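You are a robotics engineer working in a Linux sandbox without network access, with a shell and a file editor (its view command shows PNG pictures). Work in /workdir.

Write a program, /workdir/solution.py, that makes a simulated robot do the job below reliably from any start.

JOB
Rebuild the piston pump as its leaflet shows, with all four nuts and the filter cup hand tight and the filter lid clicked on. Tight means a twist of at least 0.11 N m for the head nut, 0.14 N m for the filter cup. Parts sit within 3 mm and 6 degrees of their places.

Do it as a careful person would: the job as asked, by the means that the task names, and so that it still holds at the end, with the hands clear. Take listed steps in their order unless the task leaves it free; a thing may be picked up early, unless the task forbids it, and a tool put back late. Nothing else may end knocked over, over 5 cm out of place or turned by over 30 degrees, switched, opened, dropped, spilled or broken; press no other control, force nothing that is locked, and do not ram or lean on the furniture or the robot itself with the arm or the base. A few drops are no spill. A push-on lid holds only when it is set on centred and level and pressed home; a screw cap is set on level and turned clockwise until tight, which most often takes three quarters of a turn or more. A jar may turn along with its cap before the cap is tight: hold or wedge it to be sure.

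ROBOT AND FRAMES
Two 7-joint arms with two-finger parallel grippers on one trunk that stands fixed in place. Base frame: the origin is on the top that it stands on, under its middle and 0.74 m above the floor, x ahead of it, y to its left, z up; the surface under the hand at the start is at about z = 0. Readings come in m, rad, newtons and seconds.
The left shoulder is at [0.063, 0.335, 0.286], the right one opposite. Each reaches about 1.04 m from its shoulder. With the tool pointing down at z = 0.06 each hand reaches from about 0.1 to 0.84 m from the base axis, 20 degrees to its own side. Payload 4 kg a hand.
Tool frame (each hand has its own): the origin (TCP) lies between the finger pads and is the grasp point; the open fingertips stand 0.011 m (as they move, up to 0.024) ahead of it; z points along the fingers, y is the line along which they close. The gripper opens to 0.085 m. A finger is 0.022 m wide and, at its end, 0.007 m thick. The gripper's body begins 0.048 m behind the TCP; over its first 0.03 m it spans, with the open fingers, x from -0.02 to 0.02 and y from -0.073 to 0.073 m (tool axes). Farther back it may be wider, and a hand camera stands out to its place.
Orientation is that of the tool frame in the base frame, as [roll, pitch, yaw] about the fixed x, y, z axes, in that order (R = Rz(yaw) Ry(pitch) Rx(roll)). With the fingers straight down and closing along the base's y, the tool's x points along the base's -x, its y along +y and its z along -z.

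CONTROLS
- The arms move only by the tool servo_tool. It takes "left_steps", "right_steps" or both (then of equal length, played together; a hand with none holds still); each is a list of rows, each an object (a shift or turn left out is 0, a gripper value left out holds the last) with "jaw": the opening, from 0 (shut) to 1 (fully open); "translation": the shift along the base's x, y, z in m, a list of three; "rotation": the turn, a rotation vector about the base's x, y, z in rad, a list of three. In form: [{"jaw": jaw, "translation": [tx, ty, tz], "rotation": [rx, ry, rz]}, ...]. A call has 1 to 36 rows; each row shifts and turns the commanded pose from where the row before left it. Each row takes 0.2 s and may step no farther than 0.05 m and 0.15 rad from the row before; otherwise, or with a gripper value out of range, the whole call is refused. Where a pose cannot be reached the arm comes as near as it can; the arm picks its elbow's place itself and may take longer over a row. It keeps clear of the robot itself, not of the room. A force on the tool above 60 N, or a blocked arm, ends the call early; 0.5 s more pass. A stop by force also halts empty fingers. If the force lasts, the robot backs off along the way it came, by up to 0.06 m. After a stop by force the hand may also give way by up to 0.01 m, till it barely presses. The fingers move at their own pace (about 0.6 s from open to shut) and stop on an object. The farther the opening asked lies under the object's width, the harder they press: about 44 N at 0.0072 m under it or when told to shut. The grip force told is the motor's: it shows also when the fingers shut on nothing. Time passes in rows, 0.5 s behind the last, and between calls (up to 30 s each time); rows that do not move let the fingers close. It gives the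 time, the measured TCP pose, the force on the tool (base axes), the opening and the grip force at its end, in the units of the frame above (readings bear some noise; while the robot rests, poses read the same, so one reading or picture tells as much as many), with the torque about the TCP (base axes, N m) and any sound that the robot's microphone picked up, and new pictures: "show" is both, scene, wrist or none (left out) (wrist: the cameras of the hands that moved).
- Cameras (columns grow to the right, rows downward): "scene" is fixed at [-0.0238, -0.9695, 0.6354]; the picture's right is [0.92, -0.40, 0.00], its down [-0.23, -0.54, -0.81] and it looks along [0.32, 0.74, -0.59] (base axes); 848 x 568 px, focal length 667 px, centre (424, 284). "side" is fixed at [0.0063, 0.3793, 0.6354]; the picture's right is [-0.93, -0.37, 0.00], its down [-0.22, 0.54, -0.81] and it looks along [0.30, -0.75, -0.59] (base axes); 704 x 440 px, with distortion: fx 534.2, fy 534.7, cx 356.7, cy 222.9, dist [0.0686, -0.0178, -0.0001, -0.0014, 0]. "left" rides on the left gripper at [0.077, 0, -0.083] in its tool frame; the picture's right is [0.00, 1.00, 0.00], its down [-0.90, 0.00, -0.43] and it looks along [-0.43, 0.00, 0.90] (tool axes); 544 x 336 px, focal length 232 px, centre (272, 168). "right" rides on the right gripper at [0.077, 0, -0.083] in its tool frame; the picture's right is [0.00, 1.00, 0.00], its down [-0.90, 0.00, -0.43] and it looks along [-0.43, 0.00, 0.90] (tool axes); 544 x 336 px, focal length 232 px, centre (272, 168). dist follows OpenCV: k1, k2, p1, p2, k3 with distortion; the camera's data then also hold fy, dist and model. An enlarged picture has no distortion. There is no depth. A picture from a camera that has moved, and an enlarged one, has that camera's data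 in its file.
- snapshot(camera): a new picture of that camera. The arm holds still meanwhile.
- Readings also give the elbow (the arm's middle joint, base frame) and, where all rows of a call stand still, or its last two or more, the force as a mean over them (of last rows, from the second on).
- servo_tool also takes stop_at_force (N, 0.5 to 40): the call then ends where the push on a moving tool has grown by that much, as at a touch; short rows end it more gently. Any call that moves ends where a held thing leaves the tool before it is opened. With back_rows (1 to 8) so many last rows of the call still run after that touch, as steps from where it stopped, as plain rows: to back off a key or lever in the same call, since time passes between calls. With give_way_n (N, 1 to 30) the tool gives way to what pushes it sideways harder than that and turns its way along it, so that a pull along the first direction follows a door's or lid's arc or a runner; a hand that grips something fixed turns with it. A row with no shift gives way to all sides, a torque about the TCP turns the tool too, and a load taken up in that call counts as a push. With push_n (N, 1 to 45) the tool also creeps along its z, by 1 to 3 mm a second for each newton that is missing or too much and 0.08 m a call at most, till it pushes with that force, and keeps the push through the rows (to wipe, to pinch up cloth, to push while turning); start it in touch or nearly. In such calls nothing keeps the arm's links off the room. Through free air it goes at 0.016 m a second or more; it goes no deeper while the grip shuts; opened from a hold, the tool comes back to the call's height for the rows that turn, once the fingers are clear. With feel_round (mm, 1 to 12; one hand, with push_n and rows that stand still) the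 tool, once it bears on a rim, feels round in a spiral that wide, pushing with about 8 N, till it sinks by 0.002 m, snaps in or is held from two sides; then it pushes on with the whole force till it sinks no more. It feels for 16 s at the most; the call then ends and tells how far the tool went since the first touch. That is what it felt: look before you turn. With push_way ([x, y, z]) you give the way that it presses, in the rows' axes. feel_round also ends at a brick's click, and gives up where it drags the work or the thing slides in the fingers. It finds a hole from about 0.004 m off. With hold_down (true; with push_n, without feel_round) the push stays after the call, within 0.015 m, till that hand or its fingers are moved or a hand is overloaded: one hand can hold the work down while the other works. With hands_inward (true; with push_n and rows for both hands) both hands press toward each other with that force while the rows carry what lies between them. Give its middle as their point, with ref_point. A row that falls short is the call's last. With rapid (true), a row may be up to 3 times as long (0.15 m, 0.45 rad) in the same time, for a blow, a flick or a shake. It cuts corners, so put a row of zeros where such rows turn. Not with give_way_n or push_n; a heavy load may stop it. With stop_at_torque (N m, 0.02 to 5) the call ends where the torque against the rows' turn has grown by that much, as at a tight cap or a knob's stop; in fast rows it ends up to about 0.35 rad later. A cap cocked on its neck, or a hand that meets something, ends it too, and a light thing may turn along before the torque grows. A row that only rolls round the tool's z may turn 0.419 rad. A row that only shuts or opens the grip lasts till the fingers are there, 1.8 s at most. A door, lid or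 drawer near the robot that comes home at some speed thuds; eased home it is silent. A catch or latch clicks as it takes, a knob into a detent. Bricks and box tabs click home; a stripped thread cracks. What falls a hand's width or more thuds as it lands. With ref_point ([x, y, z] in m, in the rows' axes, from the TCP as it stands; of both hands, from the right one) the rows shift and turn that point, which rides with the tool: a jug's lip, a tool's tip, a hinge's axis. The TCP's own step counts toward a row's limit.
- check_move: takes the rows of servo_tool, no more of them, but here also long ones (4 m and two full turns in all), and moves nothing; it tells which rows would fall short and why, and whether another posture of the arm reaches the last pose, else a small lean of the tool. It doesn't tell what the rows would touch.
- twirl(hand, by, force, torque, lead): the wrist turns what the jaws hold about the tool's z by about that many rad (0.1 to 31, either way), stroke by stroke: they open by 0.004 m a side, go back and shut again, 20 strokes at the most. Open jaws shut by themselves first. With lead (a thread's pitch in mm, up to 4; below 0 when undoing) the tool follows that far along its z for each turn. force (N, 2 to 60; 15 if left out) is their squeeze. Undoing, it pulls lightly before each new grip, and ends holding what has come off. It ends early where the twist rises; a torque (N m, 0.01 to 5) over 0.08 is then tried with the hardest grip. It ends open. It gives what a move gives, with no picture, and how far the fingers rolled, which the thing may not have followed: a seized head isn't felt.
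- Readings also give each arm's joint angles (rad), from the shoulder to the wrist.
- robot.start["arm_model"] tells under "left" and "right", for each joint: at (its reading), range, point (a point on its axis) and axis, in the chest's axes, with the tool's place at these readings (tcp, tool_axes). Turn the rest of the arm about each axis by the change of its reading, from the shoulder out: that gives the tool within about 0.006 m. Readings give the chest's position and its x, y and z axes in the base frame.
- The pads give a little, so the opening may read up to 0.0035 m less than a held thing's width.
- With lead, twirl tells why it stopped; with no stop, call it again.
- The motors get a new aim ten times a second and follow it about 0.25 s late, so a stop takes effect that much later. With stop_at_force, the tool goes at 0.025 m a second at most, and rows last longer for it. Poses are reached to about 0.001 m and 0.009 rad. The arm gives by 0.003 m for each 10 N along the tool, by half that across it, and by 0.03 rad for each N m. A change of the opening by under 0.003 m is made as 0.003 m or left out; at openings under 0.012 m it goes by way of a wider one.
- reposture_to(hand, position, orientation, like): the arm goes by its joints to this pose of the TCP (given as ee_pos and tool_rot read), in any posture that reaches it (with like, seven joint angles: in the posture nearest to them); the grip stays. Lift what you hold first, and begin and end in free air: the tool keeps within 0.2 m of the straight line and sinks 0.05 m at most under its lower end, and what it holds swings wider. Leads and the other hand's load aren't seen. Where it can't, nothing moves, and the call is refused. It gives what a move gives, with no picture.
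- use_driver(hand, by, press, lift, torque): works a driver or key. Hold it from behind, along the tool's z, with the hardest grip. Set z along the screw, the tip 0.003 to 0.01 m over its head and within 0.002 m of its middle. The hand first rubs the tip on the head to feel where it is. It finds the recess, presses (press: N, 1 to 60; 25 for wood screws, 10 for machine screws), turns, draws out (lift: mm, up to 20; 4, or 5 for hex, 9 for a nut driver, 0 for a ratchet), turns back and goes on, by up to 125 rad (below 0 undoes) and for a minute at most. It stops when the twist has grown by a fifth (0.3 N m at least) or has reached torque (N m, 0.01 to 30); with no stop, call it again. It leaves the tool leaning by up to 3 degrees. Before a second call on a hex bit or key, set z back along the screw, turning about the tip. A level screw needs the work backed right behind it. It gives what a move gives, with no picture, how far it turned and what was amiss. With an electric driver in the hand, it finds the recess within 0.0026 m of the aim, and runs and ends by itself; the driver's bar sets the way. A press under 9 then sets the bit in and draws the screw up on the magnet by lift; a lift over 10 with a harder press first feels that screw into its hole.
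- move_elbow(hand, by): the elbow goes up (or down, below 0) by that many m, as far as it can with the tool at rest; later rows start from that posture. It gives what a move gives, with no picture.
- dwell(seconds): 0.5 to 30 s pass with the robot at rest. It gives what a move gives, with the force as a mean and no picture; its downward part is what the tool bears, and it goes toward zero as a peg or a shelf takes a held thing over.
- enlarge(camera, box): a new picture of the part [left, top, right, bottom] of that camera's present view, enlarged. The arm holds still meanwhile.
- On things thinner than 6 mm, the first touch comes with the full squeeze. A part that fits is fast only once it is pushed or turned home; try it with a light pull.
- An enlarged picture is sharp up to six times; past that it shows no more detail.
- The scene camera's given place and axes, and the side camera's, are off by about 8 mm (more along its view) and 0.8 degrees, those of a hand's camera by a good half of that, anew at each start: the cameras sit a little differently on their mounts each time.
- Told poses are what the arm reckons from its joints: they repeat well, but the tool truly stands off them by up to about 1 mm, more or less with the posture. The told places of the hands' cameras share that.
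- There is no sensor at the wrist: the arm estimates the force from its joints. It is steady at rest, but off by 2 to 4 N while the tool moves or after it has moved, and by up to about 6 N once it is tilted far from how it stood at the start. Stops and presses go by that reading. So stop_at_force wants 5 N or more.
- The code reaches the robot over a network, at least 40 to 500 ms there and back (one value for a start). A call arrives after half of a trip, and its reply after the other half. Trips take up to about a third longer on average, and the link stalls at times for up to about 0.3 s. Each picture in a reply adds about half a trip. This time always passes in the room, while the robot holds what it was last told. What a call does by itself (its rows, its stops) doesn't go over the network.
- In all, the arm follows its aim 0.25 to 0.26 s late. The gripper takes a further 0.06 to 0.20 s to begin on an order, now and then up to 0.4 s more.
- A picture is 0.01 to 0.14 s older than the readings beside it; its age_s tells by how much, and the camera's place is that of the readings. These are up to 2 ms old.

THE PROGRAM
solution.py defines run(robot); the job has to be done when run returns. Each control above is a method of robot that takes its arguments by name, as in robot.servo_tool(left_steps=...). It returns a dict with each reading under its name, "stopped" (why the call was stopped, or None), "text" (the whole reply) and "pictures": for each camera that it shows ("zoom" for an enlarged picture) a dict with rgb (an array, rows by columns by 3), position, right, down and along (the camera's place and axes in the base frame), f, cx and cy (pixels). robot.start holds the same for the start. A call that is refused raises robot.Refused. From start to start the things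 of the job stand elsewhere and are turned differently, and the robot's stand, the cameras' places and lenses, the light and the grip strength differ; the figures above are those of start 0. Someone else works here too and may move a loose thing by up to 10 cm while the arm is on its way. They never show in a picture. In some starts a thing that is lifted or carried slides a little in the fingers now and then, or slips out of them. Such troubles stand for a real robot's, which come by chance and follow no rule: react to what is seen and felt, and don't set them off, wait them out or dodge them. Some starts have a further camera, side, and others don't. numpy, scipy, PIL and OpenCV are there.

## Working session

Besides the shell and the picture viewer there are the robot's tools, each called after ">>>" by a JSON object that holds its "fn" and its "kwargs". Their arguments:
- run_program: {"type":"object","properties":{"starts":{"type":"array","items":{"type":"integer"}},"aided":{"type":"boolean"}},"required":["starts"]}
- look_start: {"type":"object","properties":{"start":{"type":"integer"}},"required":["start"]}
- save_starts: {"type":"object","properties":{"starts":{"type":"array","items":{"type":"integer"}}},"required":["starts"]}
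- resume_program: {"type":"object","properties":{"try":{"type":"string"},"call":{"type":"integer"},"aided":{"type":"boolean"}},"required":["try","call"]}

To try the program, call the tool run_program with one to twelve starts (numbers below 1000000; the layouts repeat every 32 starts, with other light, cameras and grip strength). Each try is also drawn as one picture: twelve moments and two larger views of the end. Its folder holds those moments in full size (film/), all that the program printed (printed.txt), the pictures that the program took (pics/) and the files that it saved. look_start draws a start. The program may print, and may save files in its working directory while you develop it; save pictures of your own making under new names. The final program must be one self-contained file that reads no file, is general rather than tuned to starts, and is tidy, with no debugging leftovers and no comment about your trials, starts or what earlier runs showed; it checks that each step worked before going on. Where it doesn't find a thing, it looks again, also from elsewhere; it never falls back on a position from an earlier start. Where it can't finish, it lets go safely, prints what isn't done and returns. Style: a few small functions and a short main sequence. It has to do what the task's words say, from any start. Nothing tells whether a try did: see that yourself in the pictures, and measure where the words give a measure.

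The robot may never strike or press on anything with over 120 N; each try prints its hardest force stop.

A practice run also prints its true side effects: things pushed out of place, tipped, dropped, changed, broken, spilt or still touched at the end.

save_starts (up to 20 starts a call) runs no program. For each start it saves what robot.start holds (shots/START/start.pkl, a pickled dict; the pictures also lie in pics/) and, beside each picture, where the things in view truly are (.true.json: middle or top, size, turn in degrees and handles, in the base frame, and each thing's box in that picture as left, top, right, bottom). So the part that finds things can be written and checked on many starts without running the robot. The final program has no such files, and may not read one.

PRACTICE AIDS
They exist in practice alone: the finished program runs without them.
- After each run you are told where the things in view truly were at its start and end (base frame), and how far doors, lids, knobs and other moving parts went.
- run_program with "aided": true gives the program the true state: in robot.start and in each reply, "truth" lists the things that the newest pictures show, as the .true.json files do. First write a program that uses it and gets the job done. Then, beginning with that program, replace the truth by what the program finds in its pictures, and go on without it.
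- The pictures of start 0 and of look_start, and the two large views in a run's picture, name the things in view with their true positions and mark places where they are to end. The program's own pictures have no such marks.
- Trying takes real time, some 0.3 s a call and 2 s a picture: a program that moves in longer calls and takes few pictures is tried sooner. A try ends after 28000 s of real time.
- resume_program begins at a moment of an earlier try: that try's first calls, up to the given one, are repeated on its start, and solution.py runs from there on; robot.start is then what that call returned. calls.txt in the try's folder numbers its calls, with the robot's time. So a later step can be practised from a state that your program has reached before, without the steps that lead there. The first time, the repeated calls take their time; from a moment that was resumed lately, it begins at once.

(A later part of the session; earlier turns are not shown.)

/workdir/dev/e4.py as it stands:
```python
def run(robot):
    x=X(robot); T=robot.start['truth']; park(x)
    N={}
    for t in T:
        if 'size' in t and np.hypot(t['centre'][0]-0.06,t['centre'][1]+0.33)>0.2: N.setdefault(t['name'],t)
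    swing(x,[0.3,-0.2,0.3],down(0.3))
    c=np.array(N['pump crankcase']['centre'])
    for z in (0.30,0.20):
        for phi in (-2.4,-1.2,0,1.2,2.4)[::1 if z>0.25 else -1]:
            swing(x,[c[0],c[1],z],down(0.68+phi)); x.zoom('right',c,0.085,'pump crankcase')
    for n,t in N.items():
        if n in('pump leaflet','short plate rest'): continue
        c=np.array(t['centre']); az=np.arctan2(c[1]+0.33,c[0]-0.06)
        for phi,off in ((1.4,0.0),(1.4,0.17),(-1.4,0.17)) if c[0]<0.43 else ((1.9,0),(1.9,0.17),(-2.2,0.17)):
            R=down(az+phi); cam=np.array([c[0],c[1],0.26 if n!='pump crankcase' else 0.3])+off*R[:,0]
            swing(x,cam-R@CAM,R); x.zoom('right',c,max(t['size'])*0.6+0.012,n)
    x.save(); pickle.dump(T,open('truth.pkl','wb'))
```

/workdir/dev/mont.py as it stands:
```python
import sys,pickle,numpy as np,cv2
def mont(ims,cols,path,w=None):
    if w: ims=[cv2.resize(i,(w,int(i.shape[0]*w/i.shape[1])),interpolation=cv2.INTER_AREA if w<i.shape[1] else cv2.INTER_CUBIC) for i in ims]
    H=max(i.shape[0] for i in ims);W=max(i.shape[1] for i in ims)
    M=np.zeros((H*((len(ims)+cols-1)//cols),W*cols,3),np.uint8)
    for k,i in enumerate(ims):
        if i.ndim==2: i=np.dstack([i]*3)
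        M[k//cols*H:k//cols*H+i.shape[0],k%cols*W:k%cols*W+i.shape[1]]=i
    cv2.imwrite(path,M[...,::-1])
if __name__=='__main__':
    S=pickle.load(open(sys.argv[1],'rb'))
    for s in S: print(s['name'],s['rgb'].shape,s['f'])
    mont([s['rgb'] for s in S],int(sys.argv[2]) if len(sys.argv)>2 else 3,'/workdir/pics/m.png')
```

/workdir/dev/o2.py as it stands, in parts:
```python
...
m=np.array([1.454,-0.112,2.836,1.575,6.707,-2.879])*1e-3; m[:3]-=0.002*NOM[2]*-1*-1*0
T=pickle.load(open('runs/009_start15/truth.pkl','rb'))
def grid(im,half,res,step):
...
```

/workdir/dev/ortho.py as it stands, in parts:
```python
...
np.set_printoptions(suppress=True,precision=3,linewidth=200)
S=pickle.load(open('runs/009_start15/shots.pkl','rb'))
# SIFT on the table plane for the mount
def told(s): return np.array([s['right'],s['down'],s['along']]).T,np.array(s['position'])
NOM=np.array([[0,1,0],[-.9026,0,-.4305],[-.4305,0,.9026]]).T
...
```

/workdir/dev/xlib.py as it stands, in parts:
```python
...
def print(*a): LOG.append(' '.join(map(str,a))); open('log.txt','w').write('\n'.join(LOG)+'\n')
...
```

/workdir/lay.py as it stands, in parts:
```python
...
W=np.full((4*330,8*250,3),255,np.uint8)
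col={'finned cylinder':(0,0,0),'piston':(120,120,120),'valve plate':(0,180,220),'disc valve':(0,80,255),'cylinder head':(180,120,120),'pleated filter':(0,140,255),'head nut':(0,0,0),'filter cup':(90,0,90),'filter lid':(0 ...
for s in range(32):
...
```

View /workdir/pics/m.jpg

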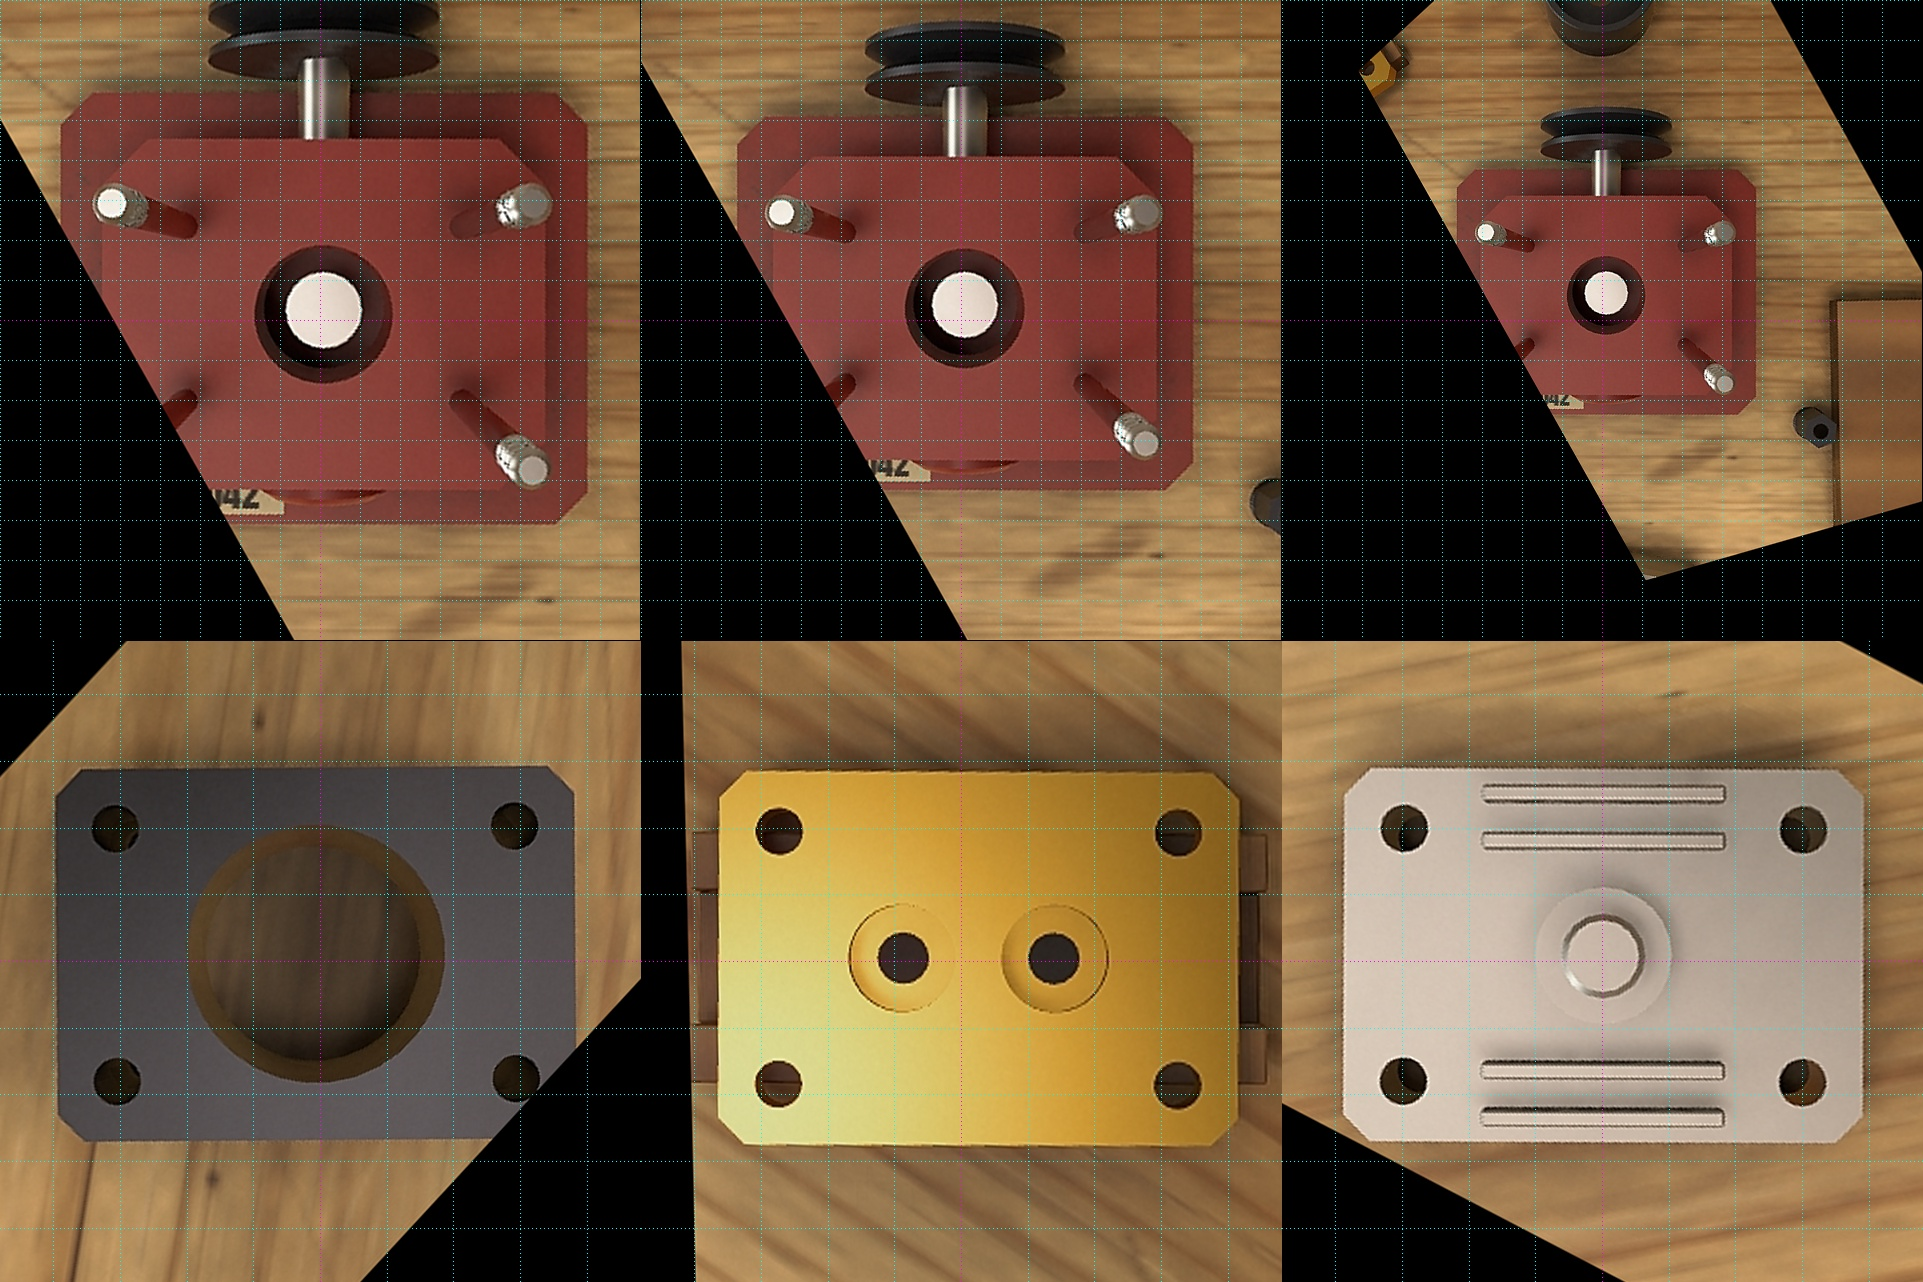

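```bash
mkdir -p /workdir/src; cd /workdir; cat > src/a_geom.py <<'E'
"""Rebuilds the piston pump with the right arm and its hand camera.

Lengths are in mm, angles in rad and poses are 4 x 4 matrices in the base frame.
"""
import itertools

import cv2
import numpy as np
from scipy import ndimage
from scipy.spatial.transform import Rotation

# ---------------------------------------------------------------- geometry

UP = np.array([0.0, 0.0, 1.0])
inv, norm = np.linalg.inv, np.linalg.norm


def pose(at=(0, 0, 0), turn=(0, 0, 0)):
    matrix = np.eye(4)
    matrix[:3, :3], matrix[:3, 3] = cv2.Rodrigues(np.array(turn, float))[0], at
    return matrix


def apply(matrix, points):
    return np.asarray(points) @ matrix[:3, :3].T + matrix[:3, 3]


def moved(matrix, shift=(0, 0, 0), turn=(0, 0, 0)):
    """The pose turned about its own origin and shifted, both in base axes."""
    return pose(matrix[:3, 3] + shift, turn) @ pose(-matrix[:3, 3]) @ matrix


def turn_between(a, b):
    return Rotation.from_matrix(b[:3, :3] @ a[:3, :3].T).as_rotvec()


def wrap(angle):
    return (angle + np.pi) % (2 * np.pi) - np.pi


def heading(angle):
    return np.array([np.cos(angle), np.sin(angle), 0.0])


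def bearing(vector):
    return np.arctan2(vector[1], vector[0])


def disc(width, x=0, y=0, sides=32):
    angles = np.arange(sides) * 2 * np.pi / sides
    return np.c_[x + width / 2 * np.cos(angles), y + width / 2 * np.sin(angles)]


def slab(length, width, cut=0, x=0, y=0):
    """A rectangle with its corners cut."""
    a, b = length / 2, width / 2
    half = [(a, b - cut), (a - cut, b), (cut - a, b), (-a, b - cut)] if cut else [(a, b), (-a, b)]
    return np.r_[half, -np.array(half)] + (x, y)


class Shape:
    """Convex upright prisms (outline, bottom, top), and outlines (outline, height, facing) on their faces."""

    def __init__(self, solids, marks=()):
        self.solids, self.marks = list(solids), list(marks)
        self.corners = [np.array([(*p, z) for p in outline for z in ends]) for outline, *ends in solids]
        self.low, self.high = np.vstack(self.corners).min(0), np.vstack(self.corners).max(0)
        self.middle, self.radius = (self.low + self.high) / 2, norm(self.high - self.low) / 2
        self.planes, rows = [], []

        def edge(a, b, face, other, limb=False):
            count = max(1, round(norm(b - a) / (0.35 + self.radius / 22)))
            for t in (np.arange(count) + 0.5) / count:
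                rows.append(np.r_[a + t * (b - a), (b - a) / norm(b - a), face, other, limb])

        for outline, bottom, top in solids:
            flat = np.c_[outline, np.zeros(len(outline))]
            ahead = np.roll(flat, -1, 0)
            sides = np.cross(ahead - flat, UP) / norm(ahead - flat, axis=1)[:, None]
            self.planes.append((np.r_[sides, [UP, -UP]], np.r_[(sides * flat).sum(1), top, -bottom]))
            for a, b, side, before in zip(flat, ahead, sides, np.roll(sides, 1, 0)):
                edge(a + top * UP, b + top * UP, UP, side)
                edge(a + bottom * UP, b + bottom * UP, -UP, side)
                edge(a + bottom * UP, a + top * UP, side, before, len(outline) > 8)
        for outline, height, facing in marks:
            flat = np.c_[outline, np.full(len(outline), height)]
            for a, b in zip(flat, np.roll(flat, -1, 0)):
                edge(a, b, facing * UP, facing * UP)
        self.edges = np.array(rows)

    def hides(self, points, eye):
        """Which points lie behind the shape, seen from the eye (all in the shape's frame)."""
        hidden = np.zeros(len(points), bool)
        for normals, offsets in self.planes:
            start, rate = points @ normals.T - offsets + 0.1, (eye - points) @ normals.T + 1e-9
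            enter = np.where(rate < 0, -start / rate, 0).max(1)
            hidden |= np.maximum(enter, 0) < np.where(rate > 0, -start / rate, 1).min(1)
        return hidden

    def visible_edges(self, eye):
        """Points on the edges that the eye sees, and the edges' directions there."""
        points, along, face, other, limb = np.split(self.edges, [3, 6, 9, 12], axis=1)
        front, other_front = ((eye - points) * face).sum(1) > 0, ((eye - points) * other).sum(1) > 0
        seen = np.where(limb[:, 0] > 0, front != other_front, front | other_front)
        seen[seen] = ~self.hides(points[seen], eye)
        return points[seen], along[seen]


E
cat > src/c_fit.py <<'E'
# ---------------------------------------------------------------- pictures and model fitting

def sample(image, pixels):
    pixels = np.atleast_3d(pixels.astype(np.float32)).reshape(len(pixels), -1, 2)
    return cv2.remap(image, pixels, None, cv2.INTER_LINEAR, borderMode=cv2.BORDER_REPLICATE)


def contrast(change, level):
    """Relative change of colour. Hue counts most, since grain and shadows hardly alter it."""
    change = change / (level + 20)
    bright = change.mean(-1, keepdims=True)
    return np.sqrt(bright[..., 0] ** 2 + 4 * ((change - bright) ** 2).sum(-1))


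class View:
    """A picture of the hand camera, with the camera's pose and the things that may hide others in it."""

    def __init__(self, picture, mount, screens=()):
        self.rgb = picture["rgb"].astype(np.float32)
        self.focal, self.centre = picture["f"], np.array([picture["cx"], picture["cy"]]) - 0.5
        self.told = pose(np.array(picture["position"]) * 1000)
        self.told[:3, :3] = Rotation.from_matrix(np.c_[picture["right"], picture["down"], picture["along"]]).as_matrix()
        self.camera, self.screens, self.ridge_maps = self.told @ mount, list(screens), {}

    def project(self, points):
        local = apply(inv(self.camera), points)
        return self.focal * local[..., :2] / np.maximum(local[..., 2:], 1) + self.centre

    def lift(self, pixel, height):
        """The point at this height that the pixel shows."""
        ray = self.camera[:3, :3] @ np.r_[(np.array(pixel) - self.centre) / self.focal, 1]
        return self.camera[:3, 3] + ray * (height - self.camera[2, 3]) / ray[2]

    def scale(self, point):
        """Pixels per mm at a point."""
        return self.focal / max(apply(inv(self.camera), point)[2], 1)

    def shows(self, points, margin=3):
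        pixels = self.project(points)
        inside = ((pixels > margin) & (pixels < np.array(self.rgb.shape[1::-1]) - margin)).all(-1)
        for shape, where in self.screens:
            inside[inside] = ~shape.hides(apply(inv(where), points[inside]), apply(inv(where), self.camera[:3, 3]))
        return inside

    def edges(self, shape, where):
        """The shape's visible edge points, their pixels and the edges' normals in the picture."""
        points, along = shape.visible_edges(apply(inv(where), self.camera[:3, 3]))
        points, along = apply(where, points), along @ where[:3, :3].T
        pixels = self.project(points)
        step = self.project(points + along) - pixels
        length = norm(step, axis=1)
        keep = self.shows(points) & (length > 0.25 * self.scale(where[:3, 3]))
        return points[keep], pixels[keep], step[keep, ::-1] * (1, -1) / length[keep, None]

    def ridges(self, blur):
        """Edge strength (0 to 1) across each of eight directions."""
        if blur not in self.ridge_maps:
            soft = cv2.GaussianBlur(self.rgb, None, blur)
            dy, dx = np.gradient(soft * 2.5 * blur, axis=(0, 1))
            strong = np.array([contrast(dx * c + dy * s, soft) for c, s, _ in
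                               (heading(k * np.pi / 8).astype(np.float32) for k in range(8))])
            strong = np.maximum(strong - 0.7 * np.roll(strong, 4, 0), 0)
            self.ridge_maps[blur] = strong / (strong + 0.2)
        return self.ridge_maps[blur]

    def match(self, pixels, normals, reach):
        """How far along each normal the picture's edge lies, and how clear it is (0 to 1)."""
        steps = np.arange(-int(reach) - 3, int(reach) + 4)
        line = pixels[:, None] + steps[:, None] * normals[:, None]
        aside = normals[:, None, ::-1] * (1, -1)
        colours = sum(sample(self.rgb, line + k * aside) for k in (-1, 0, 1)) / 3
        colours = ndimage.gaussian_filter1d(colours, 0.8, axis=1)
        strength = contrast(1.5 * (colours[:, 2:] - colours[:, :-2]), colours.mean(1, keepdims=True))
        left, mid, right = strength[:, :-2], strength[:, 1:-1], strength[:, 2:]
        shift = steps[2:-2] + 0.5 * (right - left) / np.maximum(2 * mid - left - right, 1e-6)
        clear = np.where((mid >= left) & (mid > right), mid ** 2 / (mid ** 2 + 0.15 ** 2), 0)
        best = np.arange(len(pixels)), (clear / (1 + (shift / reach) ** 2)).argmax(1)
        return np.clip(shift[best], -reach - 2, reach + 2), clear[best]


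def search(view, shape, guesses, reach):
    """Slides each guessed pose level by up to reach; gives the one whose edges lie best on the picture's."""
    best = 0, guesses[0]
    for where in guesses:
        middle = apply(where, shape.middle)
        span = reach * view.scale(middle)
        stride = 1 if span < 14 else 2 if span < 50 else 3
        _, pixels, normals = view.edges(shape, where)
        if len(pixels) < 12:
            continue
        thin = slice(None, None, 1 + len(pixels) // 160)
        ways = np.round(np.arctan2(normals[thin, 1], normals[thin, 0]) * 8 / np.pi).astype(int) % 8
        steps = np.arange(-int(span / stride) - 1, int(span / stride) + 2) * stride
        maps = view.ridges(0.3 + 0.7 * stride)
        columns, rows = (np.clip(np.round(pixels[thin, k]).astype(int)[:, None] + steps, 0, maps.shape[2 - k] - 1)
                         for k in (0, 1))
        scores = maps[ways[:, None, None], rows[:, :, None], columns[:, None, :]].mean(0)
        row, column = np.unravel_index(scores.argmax(), scores.shape)
        if scores.max() > best[0]:
            pixel = view.project(middle) + (steps[column], steps[row])
            best = scores.max(), moved(where, view.lift(pixel, middle[2]) - middle)
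    return best[1]


def edge_equations(view, shape, where, reach):
    """Weighted rows that tie a small shift and turn of the shape to the edges found, and how well these agree."""
    points, pixels, normals = view.edges(shape, where)
    if len(points) < 12:
        return np.zeros((0, 3)), np.zeros((0, 3)), np.zeros(0), 0.0
    shift, clear = view.match(pixels, normals, reach)
    local = apply(inv(view.camera), points)
    slope = np.c_[normals, -(normals * local[:, :2]).sum(1) / local[:, 2]] * view.focal / local[:, 2:]
    weight = np.sqrt(clear / (1 + (shift / (0.4 * reach)) ** 2))
    agreement = np.mean(clear * np.exp(-(shift / max(1.2, 0.25 * view.scale(where[:3, 3]))) ** 2))
    return points, slope @ view.camera[:3, :3].T * weight[:, None], shift * weight, agreement


FLAT, LEVEL, FREE = (1, 1, 0, 0, 0, 1), (1, 1, 1, 0, 0, 1), (1, 1, 1, 1, 1, 1)


def refine(views, shape, where, freedom=LEVEL, reaches=(6, 4, 3, 2, 2, 2)):
    """Fits the pose (its free shifts and turns, in base axes) to the edges. Gives it and their agreement."""
    for reach in reaches:
        middle = apply(where, shape.middle)
        points, slopes, shifts, agreements = zip(*(edge_equations(view, shape, where, reach) for view in views))
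        points, slopes, shifts = np.vstack(points), np.vstack(slopes), np.concatenate(shifts)
        rows = np.c_[slopes, np.cross(points - middle, slopes) / shape.radius] * freedom
        step = np.linalg.solve(rows.T @ rows + 0.5 * np.eye(6), rows.T @ shifts)
        where = pose(middle + step[:3], step[3:] / shape.radius) @ pose(-middle) @ where
    return where, np.mean(agreements)


E
cat > dev/shapefit.py <<'E'
import pickle,sys
sys.path.insert(0,'dev')
from mont import mont
exec(open('src/a_geom.py').read()+open('src/c_fit.py').read())
np.set_printoptions(suppress=True,precision=2,linewidth=200)
ST=[(a*30,b*19) for a in (1,-1) for b in (1,-1)]
def holes(z,d=7): return [(disc(d,*s,16),z,1) for s in ST]
DEF={
'pump crankcase':(dict(L=132,W=108,c=8,h=12,l=96,w=76,cc=11,H=50,hole=30,top=132.5,sd=6,tip=4.2),lambda L,W,c,h,l,w,cc,H,hole,top,sd,tip:Shape([(slab(L,W,c),0,h),(slab(l,w,cc),h,H)]+[(disc(sd,*s,16),H,top) for s in ST]+[(disc(tip,*s,16),top,134) for s in ST],[(disc(hole),H,1)])),
'finned cylinder':(dict(H=44,bore=38.6,d=7,sx=30,sy=19),lambda H,bore,d,sx,sy:Shape([(slab(78,56,4),0,H)],[(disc(bore),H,1)]+[(disc(d,a*sx,b*sy,16),H,1) for a in (1,-1) for b in (1,-1)])),
'piston':(dict(D=38,z0=40,z1=65,top=36,rod=9),lambda D,z0,z1,top,rod:Shape([(disc(D),z0,z1),(disc(top),z1,66),(disc(rod),10,z0)])),
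'valve plate':(dict(H=8,px=11.3,pd=16,dd=7.5,dz=4.5),lambda H,px,pd,dd,dz:Shape([(slab(78,56,4),0,H)],holes(H)+[(disc(pd,a*px),H,1) for a in (1,-1)])),
'disc valve':(dict(D=15,z0=0.8,z1=13.6,top=13,z2=14.6,b=6,H=16.5),lambda D,z0,z1,top,z2,b,H:Shape([(disc(D),z0,z1),(disc(top),z1,z2),(disc(b,sides=12),z2,H)])),
'cylinder head':(dict(H=18,L=36,fw=2.2,f1=17.5,f2=24.5,fh=22,bd=20,bh=26,sd=12,sh=34,td=10,th=35),lambda H,L,fw,f1,f2,fh,bd,bh,sd,sh,td,th:Shape([(slab(78,56,4),0,H),(disc(bd),H,bh),(disc(sd),bh,sh),(disc(td),sh,th)]+[(slab(L,fw,y=y),H,fh) for y in (f1,f2,-f1,-f2)],holes(H))),
'pleated filter':(dict(D=42,d=41,t=1.5,hole=23,H=26),lambda D,d,t,hole,H:Shape([(disc(D),0,t),(disc(d),t,H-t),(disc(D),H-t,H)],[(disc(hole),H,1)])),
'head nut':(dict(D=15,t=1.5,A=15,H=16,hole=6.3),lambda D,t,A,H,hole:Shape([(disc(D),0,t),(disc(A,sides=6),t,H)],[(disc(hole,sides=16),H,1)])),
'filter cup':(dict(D=50,H=30,d=44),lambda D,H,d:Shape([(disc(D),0,H)],[(disc(d),H,1)])),
'filter lid':(dict(D=57,h=13,d=22,H=18),lambda D,h,d,H:Shape([(disc(D),0,h),(disc(d),H-0.2,H)])),
}
def overlay(v,shape,where):
    im=v.rgb.astype(np.uint8).copy()
    for p in v.edges(shape,where)[1]: cv2.circle(im,tuple((p*16).round().astype(int).tolist()),14,(0,255,0),-1,cv2.LINE_AA,4)
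    return im
def calibrate(views,shape,where,mount,fixz=True):
    for reach in (12,8,6,4,3,2,2,2):
        R=[];B=[]
        for v in views:
            v.camera=v.told@mount
            p,s,sh,a=edge_equations(v,shape,where,reach)
            lp,ls=apply(inv(v.camera),p),s@v.camera[:3,:3]
            R.append(np.c_[np.c_[s,np.cross(p-where[:3,3],s)/100]*FLAT,-ls,-np.cross(lp,ls)/100]);B.append(sh)
        R=np.vstack(R);B=np.concatenate(B);st=np.linalg.solve(R.T@R+0.5*np.eye(12),R.T@B)
        where=moved(where,st[:3],st[3:6]/100);mount=mount@pose(st[6:9],st[9:]/100)
    for v in views: v.camera=v.told@mount
    return where,mount
def shapefit(views,name,where,par,fixed=(),n=10):
    fn=DEF[name][1]; keys=[k for k in par if k not in fixed]; par=dict(par); off=np.zeros((len(views),3))
    for reach in (8,6,5,4,3,3,2,2,2,2)[-n:]:
        sh0=fn(**par); D=[(fn(**{**par,k:par[k]+1e-4}).edges[:,:3]-sh0.edges[:,:3])/1e-4 for k in keys]
        R=[];B=[]
        for i,v in enumerate(views):
            w=moved(where,off[i]); p,s,sh,a=edge_equations(v,sh0,w,reach)
            lp=apply(inv(w),p); idx=[np.abs(sh0.edges[:,:3]-q).sum(1).argmin() for q in lp]
            E=np.zeros((len(p),3*len(views)));E[:,3*i:3*i+3]=s
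            R.append(np.c_[np.c_[s,np.cross(p-where[:3,3],s)/30]*LEVEL,E,np.array([((d[idx]@w[:3,:3].T)*s).sum(1) for d in D]).T]);B.append(sh)
        R=np.vstack(R);B=np.concatenate(B);lam=np.r_[[0.5]*6,[3.0]*off.size,[1.0]*len(keys)]
        g=R.T@B; g[6:6+off.size]-=3.0*off.ravel()
        st=np.linalg.solve(R.T@R+np.diag(lam),g)
        where=moved(where,st[:3],st[3:6]/30);off+=st[6:6+off.size].reshape(-1,3)
        for k,d in zip(keys,st[6+off.size:]): par[k]+=d
    return where,par,off
if __name__=='__main__':
    S=pickle.load(open('runs/009_start15/shots.pkl','rb'));T=pickle.load(open('runs/009_start15/truth.pkl','rb'))
    mount=pose((1.454,-0.112,2.836),np.array([1.575,6.707,-2.879])*1e-3)
    V=[View(s,mount) for s in S if s['name']=='pump crankcase']
    par,fn=DEF['pump crankcase']; where=pose((330,-105,0),(0,0,-np.pi/2))
    for it in range(2):
        where,mount=calibrate(V,fn(**par),where,mount)
        w2,par,off=shapefit(V,'pump crankcase',where,par,('L',))
        print(where[:3,3],w2[:3,3],np.degrees(bearing(where[:,0])),mount[:3,3],turn_between(np.eye(4),mount)*1e3,{k:round(float(v),2) for k,v in par.items()})
    print(off)
    ims=[overlay(V[i],fn(**par),moved(w2,off[i]))[:,90:454] for i in (0,7,11)]
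    for name in DEF:
        if name=='pump crankcase': continue
        t=[t for t in T if t['name']==name and np.hypot(t['centre'][0]-0.06,t['centre'][1]+0.33)>0.2][0]
        V=[View(s,mount) for s in S if s['name']==name]; par,fn=DEF[name]
        where=pose(np.r_[t['centre'][:2],t['foot_top_z'][0]]*1e3,(0,0,np.radians(t['yaw'])))
        where=search(V[0],fn(**par),[moved(where,turn=(0,0,a)) for a in ((0,np.pi/6) if name=='head nut' else (0,))],2)
        w2,par,off=shapefit(V,name,where,par)
        print(name,t['centre'],t['yaw'],w2[:3,3],round(np.degrees(bearing(w2[:,0])),1),{k:round(float(v),2) for k,v in par.items()},off.ravel(),[round(refine([v],fn(**par),moved(w2,o))[1],2) for v,o in zip(V,off)])
        ims+=[overlay(V[i],fn(**par),moved(w2,off[i]))[:,90:454] for i in (1,2)][(name not in('cylinder head','piston','disc valve')):]
    mont(ims,5,'pics/m.jpg')
E
time python3 dev/shapefit.py
```

```text
[ 330.83 -105.95    0.  ] [ 330.84 -106.01   -0.23] -89.99986670950071 [ 1.07 -0.74  4.55] [ 2.11  7.72 -3.42] {'L': 132.0, 'W': 108.1, 'c': 8.02, 'h': 11.92, 'l': 96.04, 'w': 76.11, 'cc': 10.0, 'H': 49.87, 'hole': 30.04, 'top': 133.47, 'sd': 5.32, 'tip': 4.11}
[ 330.82 -105.96    0.  ] [ 330.83 -106.     -0.15] -89.98337214551721 [ 1.03 -0.75  4.45] [ 1.99  7.75 -3.19] {'L': 132.0, 'W': 108.09, 'c': 8.02, 'h': 11.97, 'l': 96.04, 'w': 76.12, 'cc': 10.0, 'H': 49.86, 'hole': 30.04, 'top': 133.6, 'sd': 5.27, 'tip': 4.12}
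[[-0.24  0.11  0.1 ]
 [ 0.03  0.07  0.03]
 [-0.09  0.21 -0.25]
 [-0.    0.15 -0.11]
 [-0.01  0.24  0.09]
 [-0.04 -0.23 -0.3 ]
 [-0.06 -0.23  0.12]
 [ 0.04 -0.12 -0.1 ]
 [ 0.03 -0.09  0.26]
 [ 0.16  0.16  0.17]
 [-0.    0.05  0.01]
 [ 0.23 -0.38 -0.17]
 [-0.05  0.07  0.14]]
finned cylinder [0.219, 0.023, 0.022] -171.0 [219.84  21.99   0.11] -170.6 {'H': 43.94, 'bore': 39.02, 'd': 7.16, 'sx': 30.0, 'sy': 19.01} [-0.1  -0.24 -0.15  0.13 -0.03  0.05 -0.03  0.27  0.11] [np.float64(0.96), np.float64(0.86), np.float64(0.82)]
piston [0.219, 0.119, 0.033] 96.0 [220.39 117.37  -0.05] 98.6 {'D': 36.83, 'z0': 39.04, 'z1': 66.0, 'top': 36.78, 'rod': 9.92} [-0.09 -0.1  -0.44  0.09  0.1   0.13 -0.    0.01  0.3 ] [np.float64(0.96), np.float64(0.62), np.float64(0.75)]
valve plate [0.425, 0.034, 0.016] -56.0 [426.48  32.24  12.51] -56.1 {'H': 7.7, 'px': 11.51, 'pd': 16.24, 'dd': 7.5, 'dz': 4.5} [ 0.15 -0.25 -0.06 -0.21  0.32 -0.07  0.06 -0.07  0.13] [np.float64(0.85), np.float64(0.89), np.float64(0.81)]
disc valve [0.488, -0.254, 0.008] -159.0 [ 488.74 -255.14    0.62] -159.2 {'D': 14.97, 'z0': 0.79, 'z1': 13.77, 'top': 13.04, 'z2': 14.92, 'b': 6.12, 'H': 16.33} [-0.13 -0.27  0.1  -0.03  0.17 -0.18  0.16  0.1   0.08] [np.float64(0.91), np.float64(0.72), np.float64(0.74)]
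cylinder head [0.184, -0.106, 0.018] -101.0 [ 184.71 -106.46    0.07] -101.2 {'H': 20.04, 'L': 35.88, 'fw': 1.68, 'f1': 17.17, 'f2': 24.23, 'fh': 21.91, 'bd': 20.06, 'bh': 26.22, 'sd': 11.48, 'sh': 34.24, 'td': 9.93, 'th': 35.11} [-0.05 -0.04  0.02 -0.05  0.03 -0.26  0.1   0.01  0.25] [np.float64(0.81), np.float64(0.6), np.float64(0.64)]
pleated filter [0.49, -0.42, 0.013] -7.0 [ 490.04 -421.65    0.18] -3.7 {'D': 41.74, 'd': 41.82, 't': 0.87, 'hole': 22.94, 'H': 25.67} [-0.07 -0.03 -0.23 -0.01  0.05  0.18  0.08 -0.02  0.05] [np.float64(0.93), np.float64(0.72), np.float64(0.71)]
head nut [0.27, -0.198, 0.008] -97.0 [ 270.54 -199.19    0.71] -66.9 {'D': 14.99, 't': 1.01, 'A': 15.1, 'H': 15.64, 'hole': 6.81} [ 0.11 -0.02  0.26  0.09  0.11 -0.09 -0.2  -0.09 -0.17] [np.float64(0.84), np.float64(0.74), np.float64(0.66)]
filter cup [0.463, -0.102, 0.015] -140.0 [ 463.57 -103.27    0.64] -141.6 {'D': 49.82, 'H': 29.73, 'd': 43.94} [-0.05 -0.23 -0.02 -0.07  0.12 -0.04  0.12  0.11  0.07] [np.float64(0.88), np.float64(0.69), np.float64(0.78)]
filter lid [0.399, -0.379, 0.009] 94.0 [ 399.93 -379.95    0.42] 95.7 {'D': 57.09, 'h': 14.65, 'd': 22.04, 'H': 17.91} [-0.16 -0.05  0.14  0.16 -0.   -0.04  0.    0.05 -0.1 ] [np.float64(0.94), np.float64(0.88), np.float64(0.87)]
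real	0m26.072s
user	0m25.698s
sys	0m0.249s
```

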